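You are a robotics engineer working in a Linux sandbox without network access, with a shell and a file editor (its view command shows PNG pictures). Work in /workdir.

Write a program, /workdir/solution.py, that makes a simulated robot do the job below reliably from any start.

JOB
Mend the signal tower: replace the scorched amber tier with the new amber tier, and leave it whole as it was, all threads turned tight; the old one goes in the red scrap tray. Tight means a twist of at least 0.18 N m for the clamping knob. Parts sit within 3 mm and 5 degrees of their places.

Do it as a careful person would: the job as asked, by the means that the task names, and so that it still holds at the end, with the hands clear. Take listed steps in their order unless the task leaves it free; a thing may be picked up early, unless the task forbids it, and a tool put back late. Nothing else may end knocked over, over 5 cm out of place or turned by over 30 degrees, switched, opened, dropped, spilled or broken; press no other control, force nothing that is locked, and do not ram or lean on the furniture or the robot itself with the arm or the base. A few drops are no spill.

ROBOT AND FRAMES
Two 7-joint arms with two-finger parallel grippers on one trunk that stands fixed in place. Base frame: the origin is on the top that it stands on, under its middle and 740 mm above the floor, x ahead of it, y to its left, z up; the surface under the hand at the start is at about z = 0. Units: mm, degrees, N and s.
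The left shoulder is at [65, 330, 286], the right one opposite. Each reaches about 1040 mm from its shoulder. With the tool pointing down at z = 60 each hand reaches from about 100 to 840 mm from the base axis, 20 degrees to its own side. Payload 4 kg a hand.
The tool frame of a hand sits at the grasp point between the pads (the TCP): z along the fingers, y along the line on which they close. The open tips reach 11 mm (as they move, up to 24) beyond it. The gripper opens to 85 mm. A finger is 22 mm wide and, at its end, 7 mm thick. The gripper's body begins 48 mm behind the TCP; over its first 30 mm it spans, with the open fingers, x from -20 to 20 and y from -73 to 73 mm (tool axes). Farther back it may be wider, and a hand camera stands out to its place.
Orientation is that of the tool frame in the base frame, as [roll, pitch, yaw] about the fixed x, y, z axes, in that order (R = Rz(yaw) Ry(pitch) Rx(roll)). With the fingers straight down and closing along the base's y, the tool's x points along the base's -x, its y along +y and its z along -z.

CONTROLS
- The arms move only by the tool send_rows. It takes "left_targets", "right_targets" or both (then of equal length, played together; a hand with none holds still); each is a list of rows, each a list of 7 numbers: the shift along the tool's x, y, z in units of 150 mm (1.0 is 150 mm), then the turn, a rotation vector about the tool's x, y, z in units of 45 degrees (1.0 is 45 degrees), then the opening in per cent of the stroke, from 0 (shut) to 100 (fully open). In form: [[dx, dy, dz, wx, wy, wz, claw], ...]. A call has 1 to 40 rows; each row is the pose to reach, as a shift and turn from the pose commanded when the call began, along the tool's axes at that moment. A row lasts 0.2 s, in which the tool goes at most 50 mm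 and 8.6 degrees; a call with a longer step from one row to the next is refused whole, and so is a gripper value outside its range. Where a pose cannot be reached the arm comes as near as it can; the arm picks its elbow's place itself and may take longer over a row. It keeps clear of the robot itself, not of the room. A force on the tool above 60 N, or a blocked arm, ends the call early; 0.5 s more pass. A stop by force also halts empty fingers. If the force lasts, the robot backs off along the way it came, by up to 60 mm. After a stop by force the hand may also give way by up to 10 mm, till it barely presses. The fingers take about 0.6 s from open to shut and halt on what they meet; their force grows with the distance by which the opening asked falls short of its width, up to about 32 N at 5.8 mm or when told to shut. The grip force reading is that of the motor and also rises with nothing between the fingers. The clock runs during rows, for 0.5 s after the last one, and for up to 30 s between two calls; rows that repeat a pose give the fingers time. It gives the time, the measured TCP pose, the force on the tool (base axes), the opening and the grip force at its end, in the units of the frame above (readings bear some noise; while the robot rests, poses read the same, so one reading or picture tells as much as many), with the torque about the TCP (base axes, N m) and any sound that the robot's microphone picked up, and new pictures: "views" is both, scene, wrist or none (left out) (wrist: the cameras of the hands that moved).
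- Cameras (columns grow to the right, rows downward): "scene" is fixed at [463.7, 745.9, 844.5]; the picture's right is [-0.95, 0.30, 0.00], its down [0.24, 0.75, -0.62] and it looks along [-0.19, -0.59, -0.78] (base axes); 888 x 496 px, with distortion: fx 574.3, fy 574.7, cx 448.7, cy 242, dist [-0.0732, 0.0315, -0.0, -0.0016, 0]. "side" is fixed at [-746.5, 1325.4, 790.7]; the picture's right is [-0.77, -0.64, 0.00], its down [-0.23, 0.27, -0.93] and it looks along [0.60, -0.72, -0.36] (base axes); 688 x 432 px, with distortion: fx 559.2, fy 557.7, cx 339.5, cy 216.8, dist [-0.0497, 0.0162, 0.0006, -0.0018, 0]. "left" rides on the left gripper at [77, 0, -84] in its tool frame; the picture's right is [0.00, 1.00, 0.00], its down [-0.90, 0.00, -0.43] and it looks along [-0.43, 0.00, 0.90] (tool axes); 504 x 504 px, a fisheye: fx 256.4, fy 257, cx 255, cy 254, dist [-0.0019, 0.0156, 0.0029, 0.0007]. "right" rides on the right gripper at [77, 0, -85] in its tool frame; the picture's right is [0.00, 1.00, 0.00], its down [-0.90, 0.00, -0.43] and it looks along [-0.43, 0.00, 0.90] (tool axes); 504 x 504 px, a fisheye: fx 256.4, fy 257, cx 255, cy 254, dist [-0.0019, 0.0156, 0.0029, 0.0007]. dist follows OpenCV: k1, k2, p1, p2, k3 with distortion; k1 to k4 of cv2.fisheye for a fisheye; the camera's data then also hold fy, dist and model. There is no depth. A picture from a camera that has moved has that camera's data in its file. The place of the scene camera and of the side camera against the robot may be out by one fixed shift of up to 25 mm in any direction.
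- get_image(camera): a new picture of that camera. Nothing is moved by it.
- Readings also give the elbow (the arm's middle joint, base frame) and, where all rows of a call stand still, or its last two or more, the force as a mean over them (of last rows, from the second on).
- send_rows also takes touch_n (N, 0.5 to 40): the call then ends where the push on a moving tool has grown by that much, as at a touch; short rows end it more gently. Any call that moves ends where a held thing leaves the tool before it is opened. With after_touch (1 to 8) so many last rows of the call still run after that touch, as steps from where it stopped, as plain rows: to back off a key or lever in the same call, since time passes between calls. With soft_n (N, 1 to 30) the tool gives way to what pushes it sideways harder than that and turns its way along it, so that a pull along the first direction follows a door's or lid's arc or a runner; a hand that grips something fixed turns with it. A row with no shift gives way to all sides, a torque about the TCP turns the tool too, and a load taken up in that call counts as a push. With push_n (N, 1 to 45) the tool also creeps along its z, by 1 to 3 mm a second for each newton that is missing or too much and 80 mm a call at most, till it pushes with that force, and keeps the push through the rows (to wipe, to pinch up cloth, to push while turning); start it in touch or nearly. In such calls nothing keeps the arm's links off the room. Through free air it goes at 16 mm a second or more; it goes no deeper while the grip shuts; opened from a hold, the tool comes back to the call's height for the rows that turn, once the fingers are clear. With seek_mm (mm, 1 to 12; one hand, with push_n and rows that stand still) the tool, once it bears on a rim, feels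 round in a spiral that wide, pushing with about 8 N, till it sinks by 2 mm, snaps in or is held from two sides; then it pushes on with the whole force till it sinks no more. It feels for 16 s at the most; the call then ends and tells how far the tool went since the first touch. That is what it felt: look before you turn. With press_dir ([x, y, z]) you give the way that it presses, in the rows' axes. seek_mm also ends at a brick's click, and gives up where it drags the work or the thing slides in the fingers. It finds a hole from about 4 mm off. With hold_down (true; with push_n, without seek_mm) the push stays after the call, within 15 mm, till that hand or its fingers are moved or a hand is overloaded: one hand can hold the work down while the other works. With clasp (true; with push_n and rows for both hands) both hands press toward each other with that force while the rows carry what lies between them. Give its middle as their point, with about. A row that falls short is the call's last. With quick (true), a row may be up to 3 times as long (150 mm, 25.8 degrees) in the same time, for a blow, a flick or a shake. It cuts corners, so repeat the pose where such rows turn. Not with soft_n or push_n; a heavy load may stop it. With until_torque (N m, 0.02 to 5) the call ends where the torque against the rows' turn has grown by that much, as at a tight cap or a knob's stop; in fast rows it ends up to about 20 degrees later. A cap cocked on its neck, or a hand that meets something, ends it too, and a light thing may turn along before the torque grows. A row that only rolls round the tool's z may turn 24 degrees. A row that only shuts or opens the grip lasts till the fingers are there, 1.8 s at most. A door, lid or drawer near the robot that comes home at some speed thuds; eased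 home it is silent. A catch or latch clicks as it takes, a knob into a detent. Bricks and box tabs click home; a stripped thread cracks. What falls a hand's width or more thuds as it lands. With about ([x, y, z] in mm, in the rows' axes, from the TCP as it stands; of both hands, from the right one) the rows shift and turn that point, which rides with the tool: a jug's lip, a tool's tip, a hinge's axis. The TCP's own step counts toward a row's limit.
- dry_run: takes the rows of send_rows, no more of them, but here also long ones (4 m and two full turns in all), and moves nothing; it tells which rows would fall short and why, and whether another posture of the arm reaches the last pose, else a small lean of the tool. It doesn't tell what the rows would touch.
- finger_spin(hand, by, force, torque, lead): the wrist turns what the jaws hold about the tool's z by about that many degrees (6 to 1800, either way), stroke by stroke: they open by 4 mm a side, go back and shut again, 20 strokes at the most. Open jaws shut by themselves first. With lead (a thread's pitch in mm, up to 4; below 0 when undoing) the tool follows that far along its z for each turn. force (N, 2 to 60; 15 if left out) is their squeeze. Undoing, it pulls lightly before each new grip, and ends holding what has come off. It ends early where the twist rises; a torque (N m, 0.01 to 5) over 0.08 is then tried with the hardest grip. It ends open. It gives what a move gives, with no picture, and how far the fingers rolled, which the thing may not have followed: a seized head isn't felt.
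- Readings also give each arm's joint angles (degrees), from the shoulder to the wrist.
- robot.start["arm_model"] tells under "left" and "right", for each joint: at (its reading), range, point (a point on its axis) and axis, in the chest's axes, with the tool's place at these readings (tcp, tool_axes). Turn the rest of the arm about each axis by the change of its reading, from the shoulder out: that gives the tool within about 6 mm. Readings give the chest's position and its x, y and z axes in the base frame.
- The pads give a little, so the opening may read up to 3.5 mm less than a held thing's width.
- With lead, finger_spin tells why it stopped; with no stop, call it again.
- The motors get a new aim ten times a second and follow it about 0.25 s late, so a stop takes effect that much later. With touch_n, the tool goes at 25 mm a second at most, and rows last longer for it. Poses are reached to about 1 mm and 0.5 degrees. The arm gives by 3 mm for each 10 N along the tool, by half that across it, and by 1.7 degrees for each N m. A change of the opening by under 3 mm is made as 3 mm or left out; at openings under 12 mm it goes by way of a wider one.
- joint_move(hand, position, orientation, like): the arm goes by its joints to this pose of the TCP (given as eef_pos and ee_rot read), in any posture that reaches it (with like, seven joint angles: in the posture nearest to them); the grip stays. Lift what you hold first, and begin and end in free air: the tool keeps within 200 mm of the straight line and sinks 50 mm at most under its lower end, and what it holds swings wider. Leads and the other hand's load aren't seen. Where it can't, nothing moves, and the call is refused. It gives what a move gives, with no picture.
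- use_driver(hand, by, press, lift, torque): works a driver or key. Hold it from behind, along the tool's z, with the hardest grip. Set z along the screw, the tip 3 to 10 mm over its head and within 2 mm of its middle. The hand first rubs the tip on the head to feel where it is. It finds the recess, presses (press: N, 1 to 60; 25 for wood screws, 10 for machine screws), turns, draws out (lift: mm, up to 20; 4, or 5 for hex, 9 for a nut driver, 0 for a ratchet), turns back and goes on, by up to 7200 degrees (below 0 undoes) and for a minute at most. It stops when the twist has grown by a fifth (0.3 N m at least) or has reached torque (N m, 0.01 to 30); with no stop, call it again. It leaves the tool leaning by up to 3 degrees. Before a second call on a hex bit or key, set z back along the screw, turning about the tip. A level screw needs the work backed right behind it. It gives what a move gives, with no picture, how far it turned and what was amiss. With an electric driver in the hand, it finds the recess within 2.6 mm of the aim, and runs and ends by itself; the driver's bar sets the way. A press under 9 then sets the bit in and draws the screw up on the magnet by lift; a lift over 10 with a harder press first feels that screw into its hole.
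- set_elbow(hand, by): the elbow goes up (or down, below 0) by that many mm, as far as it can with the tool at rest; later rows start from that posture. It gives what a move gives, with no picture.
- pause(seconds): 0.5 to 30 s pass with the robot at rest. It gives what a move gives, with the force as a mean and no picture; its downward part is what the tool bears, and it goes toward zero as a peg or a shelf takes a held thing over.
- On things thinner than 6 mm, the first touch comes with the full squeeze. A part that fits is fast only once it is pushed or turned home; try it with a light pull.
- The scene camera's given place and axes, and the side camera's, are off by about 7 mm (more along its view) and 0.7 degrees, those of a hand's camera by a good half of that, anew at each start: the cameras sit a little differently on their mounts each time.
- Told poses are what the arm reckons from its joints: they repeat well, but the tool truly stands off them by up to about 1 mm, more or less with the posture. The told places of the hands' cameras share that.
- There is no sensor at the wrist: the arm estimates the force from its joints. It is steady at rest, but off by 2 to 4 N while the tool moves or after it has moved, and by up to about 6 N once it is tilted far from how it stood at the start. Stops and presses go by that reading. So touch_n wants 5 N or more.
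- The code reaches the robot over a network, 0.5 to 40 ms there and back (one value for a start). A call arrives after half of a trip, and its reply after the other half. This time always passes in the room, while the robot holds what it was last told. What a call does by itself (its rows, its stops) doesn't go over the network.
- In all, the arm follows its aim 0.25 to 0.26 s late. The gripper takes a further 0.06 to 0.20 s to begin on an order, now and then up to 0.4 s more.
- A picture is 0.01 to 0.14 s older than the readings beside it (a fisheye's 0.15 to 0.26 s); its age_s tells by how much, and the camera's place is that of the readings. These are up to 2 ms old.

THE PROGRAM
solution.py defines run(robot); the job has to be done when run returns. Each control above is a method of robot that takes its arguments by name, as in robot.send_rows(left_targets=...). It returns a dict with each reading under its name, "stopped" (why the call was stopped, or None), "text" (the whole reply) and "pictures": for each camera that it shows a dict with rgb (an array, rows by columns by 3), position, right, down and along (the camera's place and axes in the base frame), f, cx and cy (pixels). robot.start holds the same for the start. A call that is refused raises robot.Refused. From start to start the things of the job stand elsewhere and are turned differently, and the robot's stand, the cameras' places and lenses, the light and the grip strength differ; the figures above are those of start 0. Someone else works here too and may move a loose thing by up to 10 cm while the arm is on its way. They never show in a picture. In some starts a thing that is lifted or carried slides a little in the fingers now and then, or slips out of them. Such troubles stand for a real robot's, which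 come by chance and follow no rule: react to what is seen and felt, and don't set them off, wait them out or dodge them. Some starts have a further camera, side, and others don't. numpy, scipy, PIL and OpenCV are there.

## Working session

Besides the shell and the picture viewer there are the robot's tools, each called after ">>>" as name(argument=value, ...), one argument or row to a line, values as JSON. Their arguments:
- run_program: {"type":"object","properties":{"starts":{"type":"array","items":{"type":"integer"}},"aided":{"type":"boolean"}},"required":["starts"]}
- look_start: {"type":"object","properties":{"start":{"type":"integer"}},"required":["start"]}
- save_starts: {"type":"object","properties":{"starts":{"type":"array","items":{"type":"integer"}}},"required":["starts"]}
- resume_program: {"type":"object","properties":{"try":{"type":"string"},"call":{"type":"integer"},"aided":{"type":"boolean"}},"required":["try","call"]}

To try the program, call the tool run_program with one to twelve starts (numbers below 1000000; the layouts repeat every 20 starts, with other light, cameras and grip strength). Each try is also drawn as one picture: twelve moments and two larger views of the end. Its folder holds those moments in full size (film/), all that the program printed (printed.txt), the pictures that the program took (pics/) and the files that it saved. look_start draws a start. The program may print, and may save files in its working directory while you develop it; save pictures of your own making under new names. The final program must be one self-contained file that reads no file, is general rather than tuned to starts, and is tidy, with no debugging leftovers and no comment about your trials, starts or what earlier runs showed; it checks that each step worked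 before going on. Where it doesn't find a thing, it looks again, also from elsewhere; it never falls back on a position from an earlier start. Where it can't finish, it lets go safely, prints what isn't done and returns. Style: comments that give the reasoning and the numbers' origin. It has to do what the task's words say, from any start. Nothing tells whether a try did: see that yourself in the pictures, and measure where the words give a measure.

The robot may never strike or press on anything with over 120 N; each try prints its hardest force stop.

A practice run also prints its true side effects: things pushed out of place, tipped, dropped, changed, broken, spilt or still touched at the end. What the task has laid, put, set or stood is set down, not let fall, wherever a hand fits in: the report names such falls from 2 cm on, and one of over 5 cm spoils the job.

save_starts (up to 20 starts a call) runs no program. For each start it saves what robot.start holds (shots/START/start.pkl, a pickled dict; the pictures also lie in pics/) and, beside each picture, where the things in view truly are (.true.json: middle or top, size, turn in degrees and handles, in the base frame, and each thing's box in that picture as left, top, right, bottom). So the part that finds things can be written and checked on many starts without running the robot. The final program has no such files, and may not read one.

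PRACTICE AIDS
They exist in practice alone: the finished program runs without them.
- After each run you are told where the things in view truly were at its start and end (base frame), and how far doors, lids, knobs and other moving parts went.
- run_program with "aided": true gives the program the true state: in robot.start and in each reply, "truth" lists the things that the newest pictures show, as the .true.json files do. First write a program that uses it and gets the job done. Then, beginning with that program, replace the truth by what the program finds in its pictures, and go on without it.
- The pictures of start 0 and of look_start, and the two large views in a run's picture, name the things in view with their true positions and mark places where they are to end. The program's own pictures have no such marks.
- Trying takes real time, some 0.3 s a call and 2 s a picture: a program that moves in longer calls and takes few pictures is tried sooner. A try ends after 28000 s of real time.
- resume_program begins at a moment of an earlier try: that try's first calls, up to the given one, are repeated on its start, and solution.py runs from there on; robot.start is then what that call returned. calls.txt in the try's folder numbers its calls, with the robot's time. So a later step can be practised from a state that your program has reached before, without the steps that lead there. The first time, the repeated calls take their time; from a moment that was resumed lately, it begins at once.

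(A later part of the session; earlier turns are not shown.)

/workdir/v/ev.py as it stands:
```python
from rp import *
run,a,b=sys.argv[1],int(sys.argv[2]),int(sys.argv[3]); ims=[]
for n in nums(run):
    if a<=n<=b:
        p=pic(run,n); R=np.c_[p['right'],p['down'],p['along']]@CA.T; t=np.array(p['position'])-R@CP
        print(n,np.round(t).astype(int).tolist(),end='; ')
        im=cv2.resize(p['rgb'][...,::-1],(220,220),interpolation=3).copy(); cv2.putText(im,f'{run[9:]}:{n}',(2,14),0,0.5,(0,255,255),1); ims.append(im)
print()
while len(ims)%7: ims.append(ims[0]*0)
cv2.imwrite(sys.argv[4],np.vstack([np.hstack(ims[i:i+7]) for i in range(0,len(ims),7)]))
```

View /workdir/runs/047_start237619/film.png

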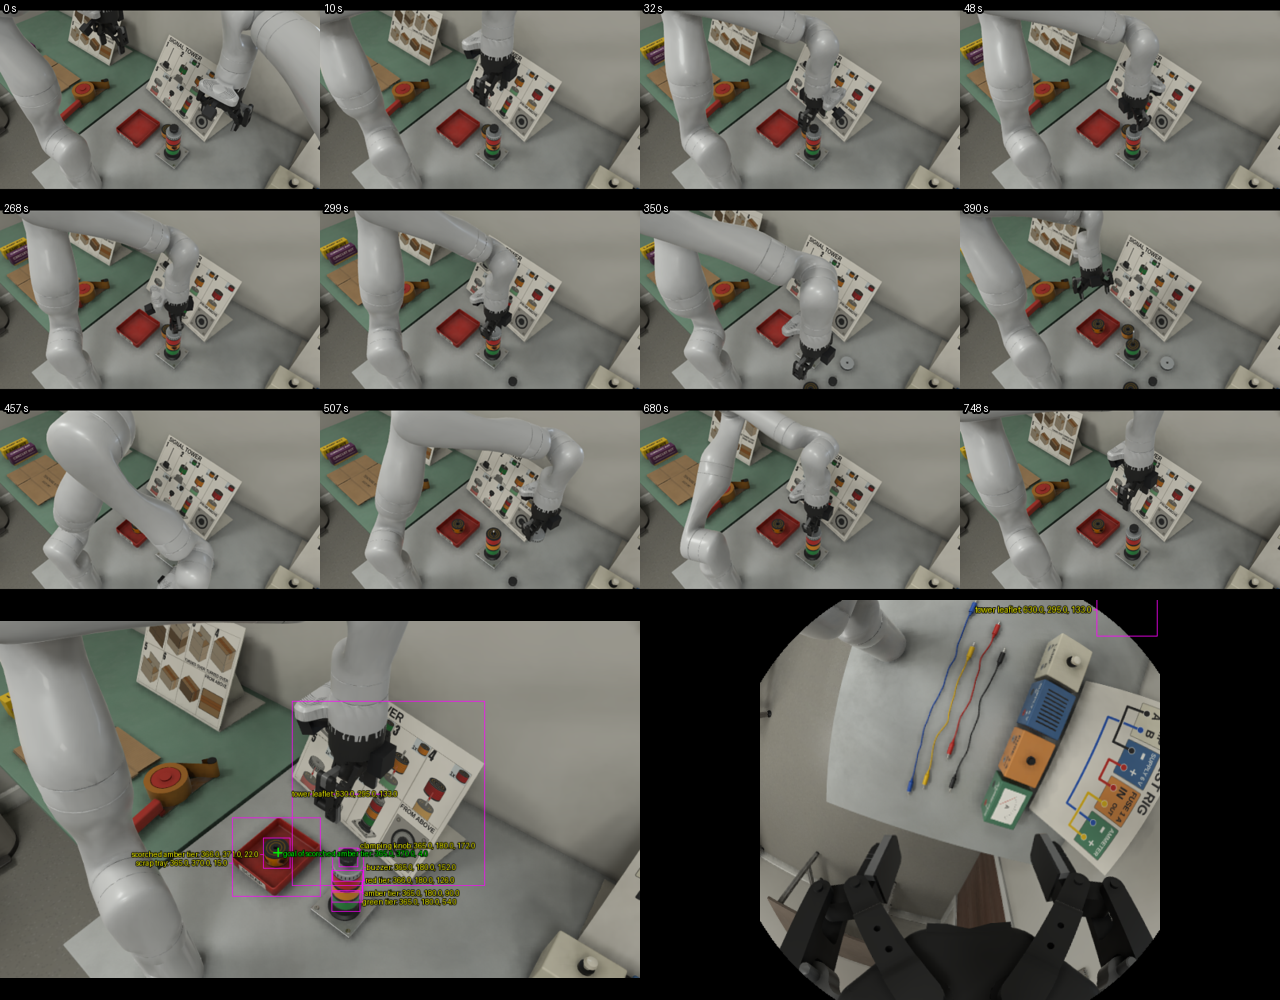

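>>> run_program(
  starts=[348720,459831,561942,672053,783164,894275,905386,316497,427508,538619,649726,750837],
)

```text
start 348720: the program ran to its end; ended at 713 s after 277 calls; force stops 0; side effects: none; picture: runs/048_start348720/film.png
truly, at the start (base frame, mm): green tier middle [365.0, 230.0, 54.0], turned -90.0 degrees; amber tier middle [216.0, 42.0, 18.0], turned 136.0 degrees; red tier middle [365.0, 230.0, 126.0], turned -90.0 degrees; buzzer middle [365.0, 230.0, 152.0], turned -90.0 degrees; clamping knob middle [365.0, 230.0, 172.0], turned -90.0 degrees; scorched amber tier middle [365.0, 230.0, 90.0], turned -90.0 degrees; red scrap tray top [365.0, 420.0, 4.0], turned -90.0 degrees; tower leaflet middle [588.0, 188.0, 133.0], turned -80.0 degrees; scrap tray middle [365.0, 420.0, 15.0], turned -90.0 degrees; red plug middle [308.0, -155.0, 6.0], turned 180.0 degrees; blue plug middle [232.0, -115.0, 6.0], turned 180.0 degrees; black plug middle [346.0, -225.0, 6.0], turned 180.0 degrees
truly, at the end (base frame, mm): green tier middle [366.0, 231.0, 54.0], turned -90.0 degrees; amber tier middle [364.0, 230.0, 90.0], turned 136.0 degrees; red tier middle [365.0, 231.0, 126.0], turned -91.0 degrees; buzzer middle [364.0, 230.0, 152.0], turned -91.0 degrees; clamping knob middle [365.0, 230.0, 172.0], turned -21.0 degrees; scorched amber tier middle [366.0, 420.0, 22.0], turned -60.0 degrees; red scrap tray top [365.0, 420.0, 4.0], turned -90.0 degrees; tower leaflet middle [588.0, 188.0, 133.0], turned -80.0 degrees; scrap tray middle [365.0, 420.0, 15.0], turned -90.0 degrees
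The knob resists with 0.45 N m.
The tower is mended, and the scorched tier is in the tray.

start 459831: the program ran to its end; ended at 732 s after 284 calls; force stops 0; side effects: none; picture: runs/048_start459831/film.png
truly, at the start (base frame, mm): green tier middle [365.0, 180.0, 54.0], turned -90.0 degrees; amber tier middle [404.0, 18.0, 18.0], turned 50.0 degrees; red tier middle [365.0, 180.0, 126.0], turned -90.0 degrees; buzzer middle [365.0, 180.0, 152.0], turned -90.0 degrees; clamping knob middle [365.0, 180.0, 172.0], turned -90.0 degrees; scorched amber tier middle [365.0, 180.0, 90.0], turned -90.0 degrees; red scrap tray top [365.0, 370.0, 4.0], turned -90.0 degrees; scrap tray middle [365.0, 370.0, 15.0], turned -90.0 degrees; tower leaflet middle [611.0, 220.0, 133.0], turned -81.0 degrees
truly, at the end (base frame, mm): green tier middle [365.0, 180.0, 54.0], turned -90.0 degrees; amber tier middle [365.0, 180.0, 90.0], turned 49.0 degrees; red tier middle [366.0, 180.0, 126.0], turned -91.0 degrees; buzzer middle [366.0, 180.0, 152.0], turned -91.0 degrees; clamping knob middle [365.0, 180.0, 172.0], turned -27.0 degrees; scorched amber tier middle [365.0, 370.0, 22.0], turned -60.0 degrees; red scrap tray top [365.0, 370.0, 4.0], turned -90.0 degrees; tower leaflet middle [611.0, 220.0, 133.0], turned -81.0 degrees; scrap tray middle [365.0, 370.0, 15.0], turned -90.0 degrees
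The knob resists with 0.51 N m.
The tower is mended, and the scorched tier is in the tray.

start 561942: the program ran to its end; ended at 733 s after 279 calls; force stops 0; side effects: none; picture: runs/048_start561942/film.png
truly, at the start (base frame, mm): green tier middle [365.0, 180.0, 54.0], turned -90.0 degrees; amber tier middle [253.0, 61.0, 18.0], turned 160.0 degrees; red tier middle [365.0, 180.0, 126.0], turned -90.0 degrees; buzzer middle [365.0, 180.0, 152.0], turned -90.0 degrees; clamping knob middle [365.0, 180.0, 172.0], turned -90.0 degrees; scorched amber tier middle [365.0, 180.0, 90.0], turned -90.0 degrees; red scrap tray top [365.0, 370.0, 4.0], turned -90.0 degrees; tower leaflet middle [617.0, 283.0, 133.0], turned -101.0 degrees; scrap tray middle [365.0, 370.0, 15.0], turned -90.0 degrees; red tape gun middle [304.0, 704.0, 29.0], turned 10.0 degrees
truly, at the end (base frame, mm): green tier middle [366.0, 180.0, 54.0], turned -90.0 degrees; amber tier middle [365.0, 180.0, 90.0], turned 161.0 degrees; red tier middle [366.0, 180.0, 126.0], turned -98.0 degrees; buzzer middle [365.0, 180.0, 152.0], turned -96.0 degrees; clamping knob middle [365.0, 180.0, 172.0], turned -35.0 degrees; scorched amber tier middle [365.0, 371.0, 22.0], turned -60.0 degrees; red scrap tray top [365.0, 370.0, 4.0], turned -90.0 degrees; tower leaflet middle [617.0, 283.0, 133.0], turned -101.0 degrees; scrap tray middle [365.0, 370.0, 15.0], turned -90.0 degrees
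The knob resists with 0.44 N m.
The tower is mended, and the scorched tier is in the tray.

start 672053: the program ran to its end; ended at 722 s after 282 calls; force stops 0; side effects: none; picture: runs/048_start672053/film.png
truly, at the start (base frame, mm): green tier middle [365.0, 180.0, 54.0], turned -90.0 degrees; amber tier middle [293.0, 86.0, 18.0], turned -33.0 degrees; red tier middle [365.0, 180.0, 126.0], turned -90.0 degrees; buzzer middle [365.0, 180.0, 152.0], turned -90.0 degrees; clamping knob middle [365.0, 180.0, 172.0], turned -90.0 degrees; scorched amber tier middle [365.0, 180.0, 90.0], turned -90.0 degrees; red scrap tray top [365.0, 370.0, 4.0], turned -90.0 degrees; scrap tray middle [365.0, 370.0, 15.0], turned -90.0 degrees; red tape gun middle [304.0, 704.0, 29.0], turned 10.0 degrees
truly, at the end (base frame, mm): green tier middle [364.0, 180.0, 54.0], turned -90.0 degrees; amber tier middle [365.0, 180.0, 90.0], turned -23.0 degrees; red tier middle [365.0, 180.0, 126.0], turned -90.0 degrees; buzzer middle [365.0, 179.0, 152.0], turned -91.0 degrees; clamping knob middle [365.0, 180.0, 172.0], turned -20.0 degrees; scorched amber tier middle [364.0, 369.0, 22.0], turned -60.0 degrees; red scrap tray top [365.0, 370.0, 4.0], turned -90.0 degrees; scrap tray middle [365.0, 370.0, 15.0], turned -90.0 degrees; tower leaflet middle [650.0, 73.0, 133.0], turned -99.0 degrees
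The knob resists with 0.43 N m.
The tower is mended, and the scorched tier is in the tray.

start 783164: the program ran to its end; ended at 720 s after 273 calls; force stops 0; side effects: none; picture: runs/048_start783164/film.png
truly, at the start (base frame, mm): green tier middle [365.0, 180.0, 54.0], turned -90.0 degrees; amber tier middle [296.0, 18.0, 18.0], turned -119.0 degrees; red tier middle [365.0, 180.0, 126.0], turned -90.0 degrees; buzzer middle [365.0, 180.0, 152.0], turned -90.0 degrees; clamping knob middle [365.0, 180.0, 172.0], turned -90.0 degrees; scorched amber tier middle [365.0, 180.0, 90.0], turned -90.0 degrees; red scrap tray top [365.0, 370.0, 4.0], turned -90.0 degrees; tower leaflet middle [571.0, 283.0, 133.0], turned -90.0 degrees; scrap tray middle [365.0, 370.0, 15.0], turned -90.0 degrees
truly, at the end (base frame, mm): green tier middle [365.0, 180.0, 54.0], turned -90.0 degrees; amber tier middle [365.0, 181.0, 90.0], turned -119.0 degrees; red tier middle [366.0, 180.0, 126.0], turned -90.0 degrees; buzzer middle [365.0, 180.0, 152.0], turned -89.0 degrees; clamping knob middle [365.0, 180.0, 172.0], turned 150.0 degrees; scorched amber tier middle [364.0, 369.0, 22.0], turned -59.0 degrees; red scrap tray top [365.0, 370.0, 4.0], turned -90.0 degrees; tower leaflet middle [571.0, 283.0, 133.0], turned -90.0 degrees; scrap tray middle [365.0, 370.0, 15.0], turned -90.0 degrees
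The knob resists with 0.67 N m.
The tower is mended, and the scorched tier is in the tray.

start 894275: the program ran to its end; ended at 738 s after 293 calls; force stops 0; side effects: none; picture: runs/048_start894275/film.png
truly, at the start (base frame, mm): green tier middle [365.0, 180.0, 54.0], turned -90.0 degrees; amber tier middle [331.0, 42.0, 18.0], turned 154.0 degrees; red tier middle [365.0, 180.0, 126.0], turned -90.0 degrees; buzzer middle [365.0, 180.0, 152.0], turned -90.0 degrees; clamping knob middle [365.0, 180.0, 172.0], turned -90.0 degrees; scorched amber tier middle [365.0, 180.0, 90.0], turned -90.0 degrees; red scrap tray top [365.0, 370.0, 4.0], turned -90.0 degrees; tower leaflet middle [592.0, 287.0, 133.0], turned -81.0 degrees; scrap tray middle [365.0, 370.0, 15.0], turned -90.0 degrees
truly, at the end (base frame, mm): green tier middle [366.0, 180.0, 54.0], turned -90.0 degrees; amber tier middle [366.0, 181.0, 90.0], turned 135.0 degrees; red tier middle [366.0, 180.0, 126.0], turned -90.0 degrees; buzzer middle [365.0, 180.0, 152.0], turned -95.0 degrees; clamping knob middle [365.0, 180.0, 172.0], turned -18.0 degrees; scorched amber tier middle [365.0, 370.0, 22.0], turned -65.0 degrees; red scrap tray top [365.0, 370.0, 4.0], turned -90.0 degrees; tower leaflet middle [592.0, 287.0, 133.0], turned -81.0 degrees; scrap tray middle [365.0, 370.0, 15.0], turned -90.0 degrees
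buzzer: it is not between the fingers
The knob resists with 0.64 N m.
The tower is mended, and the scorched tier is in the tray.

start 905386: the program ran to its end; ended at 738 s after 298 calls; force stops 0; side effects: none; picture: runs/048_start905386/film.png
truly, at the start (base frame, mm): green tier middle [365.0, 180.0, 54.0], turned -90.0 degrees; amber tier middle [447.0, 211.0, 18.0], turned -139.0 degrees; red tier middle [365.0, 180.0, 126.0], turned -90.0 degrees; buzzer middle [365.0, 180.0, 152.0], turned -90.0 degrees; clamping knob middle [365.0, 180.0, 172.0], turned -90.0 degrees; scorched amber tier middle [365.0, 180.0, 90.0], turned -90.0 degrees; red scrap tray top [365.0, 370.0, 4.0], turned -90.0 degrees; tower leaflet middle [623.0, 192.0, 133.0], turned -86.0 degrees; red tape gun middle [304.0, 704.0, 29.0], turned 10.0 degrees; scrap tray middle [365.0, 370.0, 15.0], turned -90.0 degrees; blue plug middle [232.0, -165.0, 6.0], turned 180.0 degrees; red plug middle [308.0, -205.0, 6.0], turned 180.0 degrees
truly, at the end (base frame, mm): green tier middle [365.0, 180.0, 54.0], turned -90.0 degrees; amber tier middle [365.0, 180.0, 90.0], turned 49.0 degrees; red tier middle [365.0, 179.0, 126.0], turned -90.0 degrees; buzzer middle [365.0, 179.0, 152.0], turned -90.0 degrees; clamping knob middle [365.0, 180.0, 172.0], turned -29.0 degrees; scorched amber tier middle [365.0, 371.0, 22.0], turned -60.0 degrees; red scrap tray top [365.0, 370.0, 4.0], turned -90.0 degrees; tower leaflet middle [623.0, 192.0, 133.0], turned -86.0 degrees; scrap tray middle [365.0, 370.0, 15.0], turned -90.0 degrees
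The knob resists with 0.55 N m.
The tower is mended, and the scorched tier is in the tray.

start 316497: the program ran to its end; ended at 740 s after 291 calls; force stops 0; side effects: none; picture: runs/048_start316497/film.png
truly, at the start (base frame, mm): green tier middle [365.0, 280.0, 54.0], turned -90.0 degrees; amber tier middle [260.0, 351.0, 18.0], turned 161.0 degrees; red tier middle [365.0, 280.0, 126.0], turned -90.0 degrees; buzzer middle [365.0, 280.0, 152.0], turned -90.0 degrees; clamping knob middle [365.0, 280.0, 172.0], turned -90.0 degrees; scorched amber tier middle [365.0, 280.0, 90.0], turned -90.0 degrees; red scrap tray top [365.0, 470.0, 4.0], turned -90.0 degrees; scrap tray middle [365.0, 470.0, 15.0], turned -90.0 degrees
truly, at the end (base frame, mm): green tier middle [366.0, 280.0, 54.0], turned -90.0 degrees; amber tier middle [365.0, 280.0, 90.0], turned -29.0 degrees; red tier middle [365.0, 281.0, 126.0], turned -90.0 degrees; buzzer middle [365.0, 281.0, 152.0], turned -90.0 degrees; clamping knob middle [365.0, 280.0, 172.0], turned -22.0 degrees; scorched amber tier middle [365.0, 470.0, 22.0], turned -60.0 degrees; red scrap tray top [365.0, 470.0, 4.0], turned -90.0 degrees; tower leaflet middle [644.0, 257.0, 133.0], turned -80.0 degrees; scrap tray middle [365.0, 470.0, 15.0], turned -90.0 degrees
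The knob resists with 0.51 N m.
The tower is mended, and the scorched tier is in the tray.

start 427508: the program ran to its end; ended at 726 s after 287 calls; force stops 0; side effects: none; picture: runs/048_start427508/film.png
truly, at the start (base frame, mm): green tier middle [365.0, 280.0, 54.0], turned -90.0 degrees; amber tier middle [386.0, 124.0, 18.0], turned 69.0 degrees; red tier middle [365.0, 280.0, 126.0], turned -90.0 degrees; buzzer middle [365.0, 280.0, 152.0], turned -90.0 degrees; clamping knob middle [365.0, 280.0, 172.0], turned -90.0 degrees; scorched amber tier middle [365.0, 280.0, 90.0], turned -90.0 degrees; red scrap tray top [365.0, 470.0, 4.0], turned -90.0 degrees; tower leaflet middle [603.0, 192.0, 133.0], turned -102.0 degrees; scrap tray middle [365.0, 470.0, 15.0], turned -90.0 degrees; red plug middle [308.0, -105.0, 6.0], turned 179.0 degrees; blue plug middle [232.0, -65.0, 6.0], turned 179.0 degrees; black plug middle [346.0, -175.0, 6.0], turned 179.0 degrees
truly, at the end (base frame, mm): green tier middle [366.0, 280.0, 54.0], turned -90.0 degrees; amber tier middle [366.0, 280.0, 90.0], turned 72.0 degrees; red tier middle [366.0, 280.0, 126.0], turned -90.0 degrees; buzzer middle [366.0, 279.0, 152.0], turned -105.0 degrees; clamping knob middle [365.0, 280.0, 172.0], turned 159.0 degrees; scorched amber tier middle [364.0, 470.0, 22.0], turned -61.0 degrees; red scrap tray top [365.0, 470.0, 4.0], turned -90.0 degrees; tower leaflet middle [603.0, 192.0, 133.0], turned -102.0 degrees; scrap tray middle [365.0, 470.0, 15.0], turned -90.0 degrees
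The knob resists with 0.35 N m.
The tower is mended, and the scorched tier is in the tray.

start 538619: the program ran to its end; ended at 732 s after 286 calls; force stops 0; side effects: none; picture: runs/048_start538619/film.png
truly, at the start (base frame, mm): green tier middle [365.0, 180.0, 54.0], turned -90.0 degrees; amber tier middle [429.0, 255.0, 18.0], turned 83.0 degrees; red tier middle [365.0, 180.0, 126.0], turned -90.0 degrees; buzzer middle [365.0, 180.0, 152.0], turned -90.0 degrees; clamping knob middle [365.0, 180.0, 172.0], turned -90.0 degrees; scorched amber tier middle [365.0, 180.0, 90.0], turned -90.0 degrees; red scrap tray top [365.0, 370.0, 4.0], turned -90.0 degrees; scrap tray middle [365.0, 370.0, 15.0], turned -90.0 degrees; tower leaflet middle [630.0, 295.0, 133.0], turned -101.0 degrees
truly, at the end (base frame, mm): green tier middle [366.0, 180.0, 54.0], turned -90.0 degrees; amber tier middle [365.0, 180.0, 90.0], turned -76.0 degrees; red tier middle [366.0, 180.0, 126.0], turned -90.0 degrees; buzzer middle [365.0, 179.0, 152.0], turned -79.0 degrees; clamping knob middle [365.0, 180.0, 172.0], turned -19.0 degrees; scorched amber tier middle [364.0, 370.0, 22.0], turned -60.0 degrees; red scrap tray top [365.0, 370.0, 4.0], turned -90.0 degrees; scrap tray middle [365.0, 370.0, 15.0], turned -90.0 degrees; tower leaflet middle [630.0, 295.0, 133.0], turned -101.0 degrees
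The knob resists with 0.35 N m.
The tower is mended, and the scorched tier is in the tray.

start 649726: the program ran to its end; ended at 742 s after 293 calls; force stops 0; side effects: none; picture: runs/048_start649726/film.png
truly, at the start (base frame, mm): green tier middle [365.0, 180.0, 54.0], turned -90.0 degrees; amber tier middle [447.0, 211.0, 18.0], turned -139.0 degrees; red tier middle [365.0, 180.0, 126.0], turned -90.0 degrees; buzzer middle [365.0, 180.0, 152.0], turned -90.0 degrees; clamping knob middle [365.0, 180.0, 172.0], turned -90.0 degrees; scorched amber tier middle [365.0, 180.0, 90.0], turned -90.0 degrees; red scrap tray top [365.0, 370.0, 4.0], turned -90.0 degrees; scrap tray middle [365.0, 370.0, 15.0], turned -90.0 degrees; red tape gun middle [304.0, 704.0, 29.0], turned 10.0 degrees
truly, at the end (base frame, mm): green tier middle [365.0, 180.0, 54.0], turned -90.0 degrees; amber tier middle [365.0, 180.0, 90.0], turned 26.0 degrees; red tier middle [366.0, 180.0, 126.0], turned -90.0 degrees; buzzer middle [365.0, 180.0, 152.0], turned -90.0 degrees; clamping knob middle [365.0, 180.0, 172.0], turned -19.0 degrees; scorched amber tier middle [366.0, 371.0, 22.0], turned -61.0 degrees; red scrap tray top [365.0, 370.0, 4.0], turned -90.0 degrees; tower leaflet middle [623.0, 192.0, 133.0], turned -87.0 degrees; scrap tray middle [365.0, 370.0, 15.0], turned -90.0 degrees
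The knob resists with 0.66 N m.
The tower is mended, and the scorched tier is in the tray.

start 750837: the program ran to its end; ended at 744 s after 292 calls; force stops 0; side effects: none; picture: runs/048_start750837/film.png
truly, at the start (base frame, mm): green tier middle [365.0, 280.0, 54.0], turned -90.0 degrees; amber tier middle [260.0, 351.0, 18.0], turned 161.0 degrees; red tier middle [365.0, 280.0, 126.0], turned -90.0 degrees; buzzer middle [365.0, 280.0, 152.0], turned -90.0 degrees; clamping knob middle [365.0, 280.0, 172.0], turned -90.0 degrees; scorched amber tier middle [365.0, 280.0, 90.0], turned -90.0 degrees; red scrap tray top [365.0, 470.0, 4.0], turned -90.0 degrees; red plug middle [308.0, -105.0, 6.0], turned 179.0 degrees; blue plug middle [232.0, -65.0, 6.0], turned 179.0 degrees; black plug middle [346.0, -175.0, 6.0], turned 179.0 degrees; tower leaflet middle [644.0, 257.0, 133.0], turned -80.0 degrees; yellow plug middle [270.0, -190.0, 6.0], turned 179.0 degrees
truly, at the end (base frame, mm): green tier middle [365.0, 280.0, 54.0], turned -90.0 degrees; amber tier middle [365.0, 280.0, 90.0], turned -28.0 degrees; red tier middle [365.0, 280.0, 126.0], turned -90.0 degrees; buzzer middle [365.0, 279.0, 152.0], turned -103.0 degrees; clamping knob middle [365.0, 280.0, 172.0], turned -18.0 degrees; scorched amber tier middle [365.0, 470.0, 22.0], turned -60.0 degrees; red scrap tray top [365.0, 470.0, 4.0], turned -90.0 degrees; tower leaflet middle [644.0, 257.0, 133.0], turned -80.0 degrees; scrap tray middle [365.0, 470.0, 15.0], turned -90.0 degrees
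The knob resists with 0.66 N m.
The tower is mended, and the scorched tier is in the tray.
```

```bash
cd /workdir; for r in runs/04[678]_*; do cmp -s solution.py $r/solution.py || echo "differs: $r"; done; ls -d runs/04[678]_* | wc -l; grep -h -o "resists with [0-9.]*" runs/04[678]_*/printed.txt | awk '{print $3}' | sort -n | sed -n '1p;$p'; grep -v -E "resists with|is mended" runs/04[678]_*/printed.txt; grep -n -E "open\(|pickle|truth" solution.py; cd v; python3 ev.py 048_start894275 66 125 e1.png; python3 ev.py 048_start894275 225 285 e2.png; python3 -c "
import cv2,numpy as np
cv2.imwrite('e.png',np.vstack([cv2.imread('e1.png'),cv2.imread('e2.png')]))"
```

```text
36
0.31
0.67
runs/046_start70017/printed.txt:new amber tier: it is not seen where it was
runs/046_start92211/printed.txt:new amber tier: it is not between the fingers
runs/047_start237619/printed.txt:red tier: it is not seen where it was
runs/048_start894275/printed.txt:buzzer: it is not between the fingers
69 [440, 54, 225]; 72 [366, 179, 225]; 77 [366, 179, 166]; 87 [240, 89, 224]; 90 [240, 90, 78]; 99 [239, 89, 225]; 102 [366, 179, 225]; 107 [366, 178, 136]; 117 [410, -32, 226]; 120 [411, -29, 81]; 
228 [365, 179, 225]; 232 [240, 89, 225]; 237 [237, 90, 83]; 240 [240, 89, 22]; 250 [241, 88, 225]; 255 [242, 89, 83]; 263 [366, 178, 224]; 266 [366, 177, 200]; 274 [366, 178, 225]; 278 [440, 54, 225]; 283 [439, 53, 86]; 
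```

View /workdir/v/e.png

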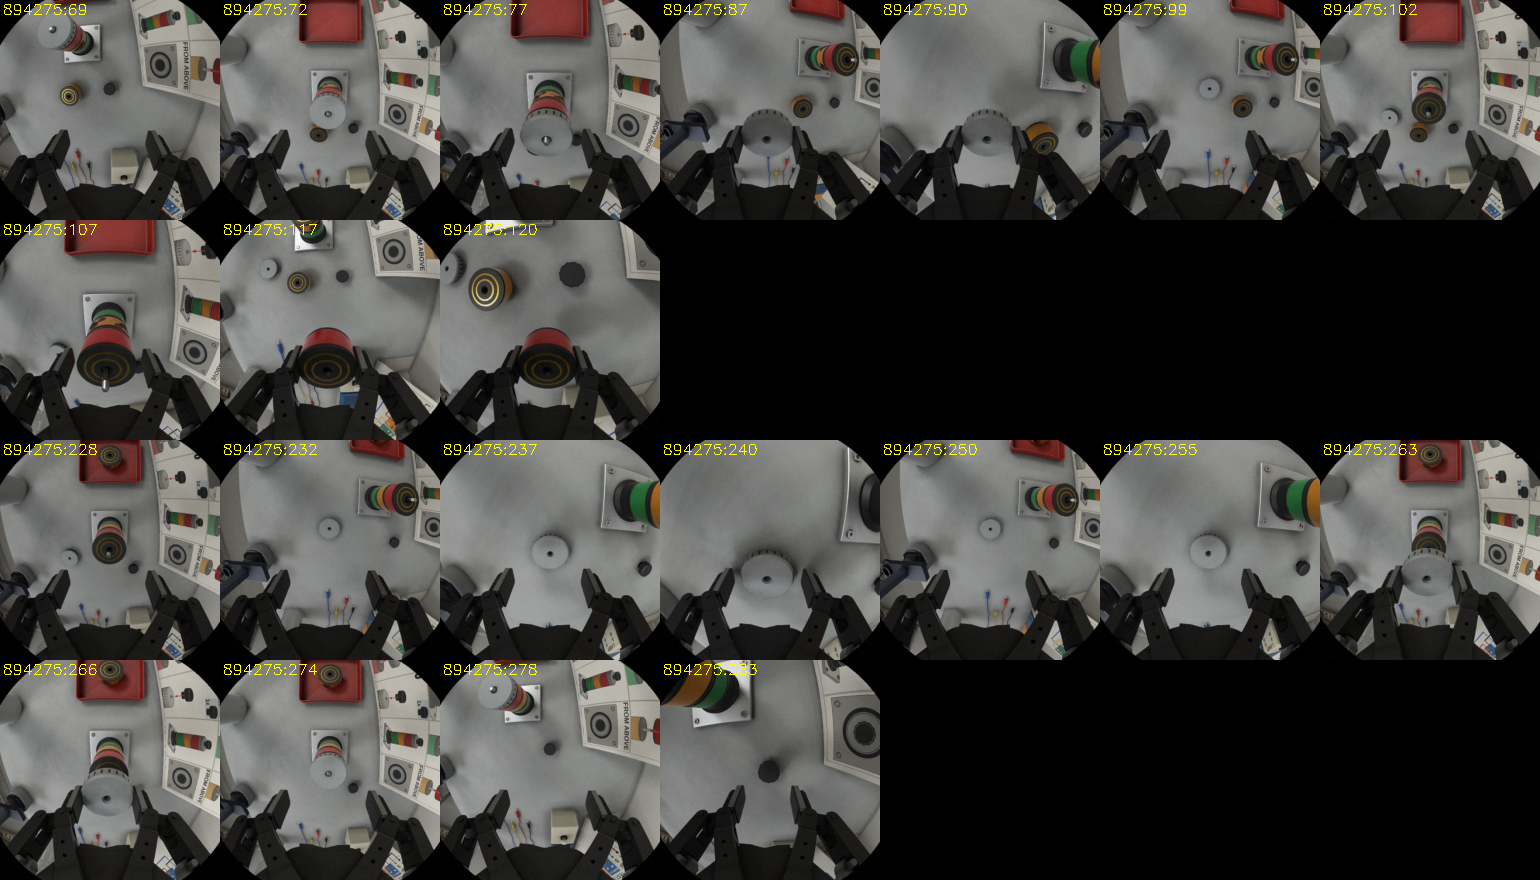

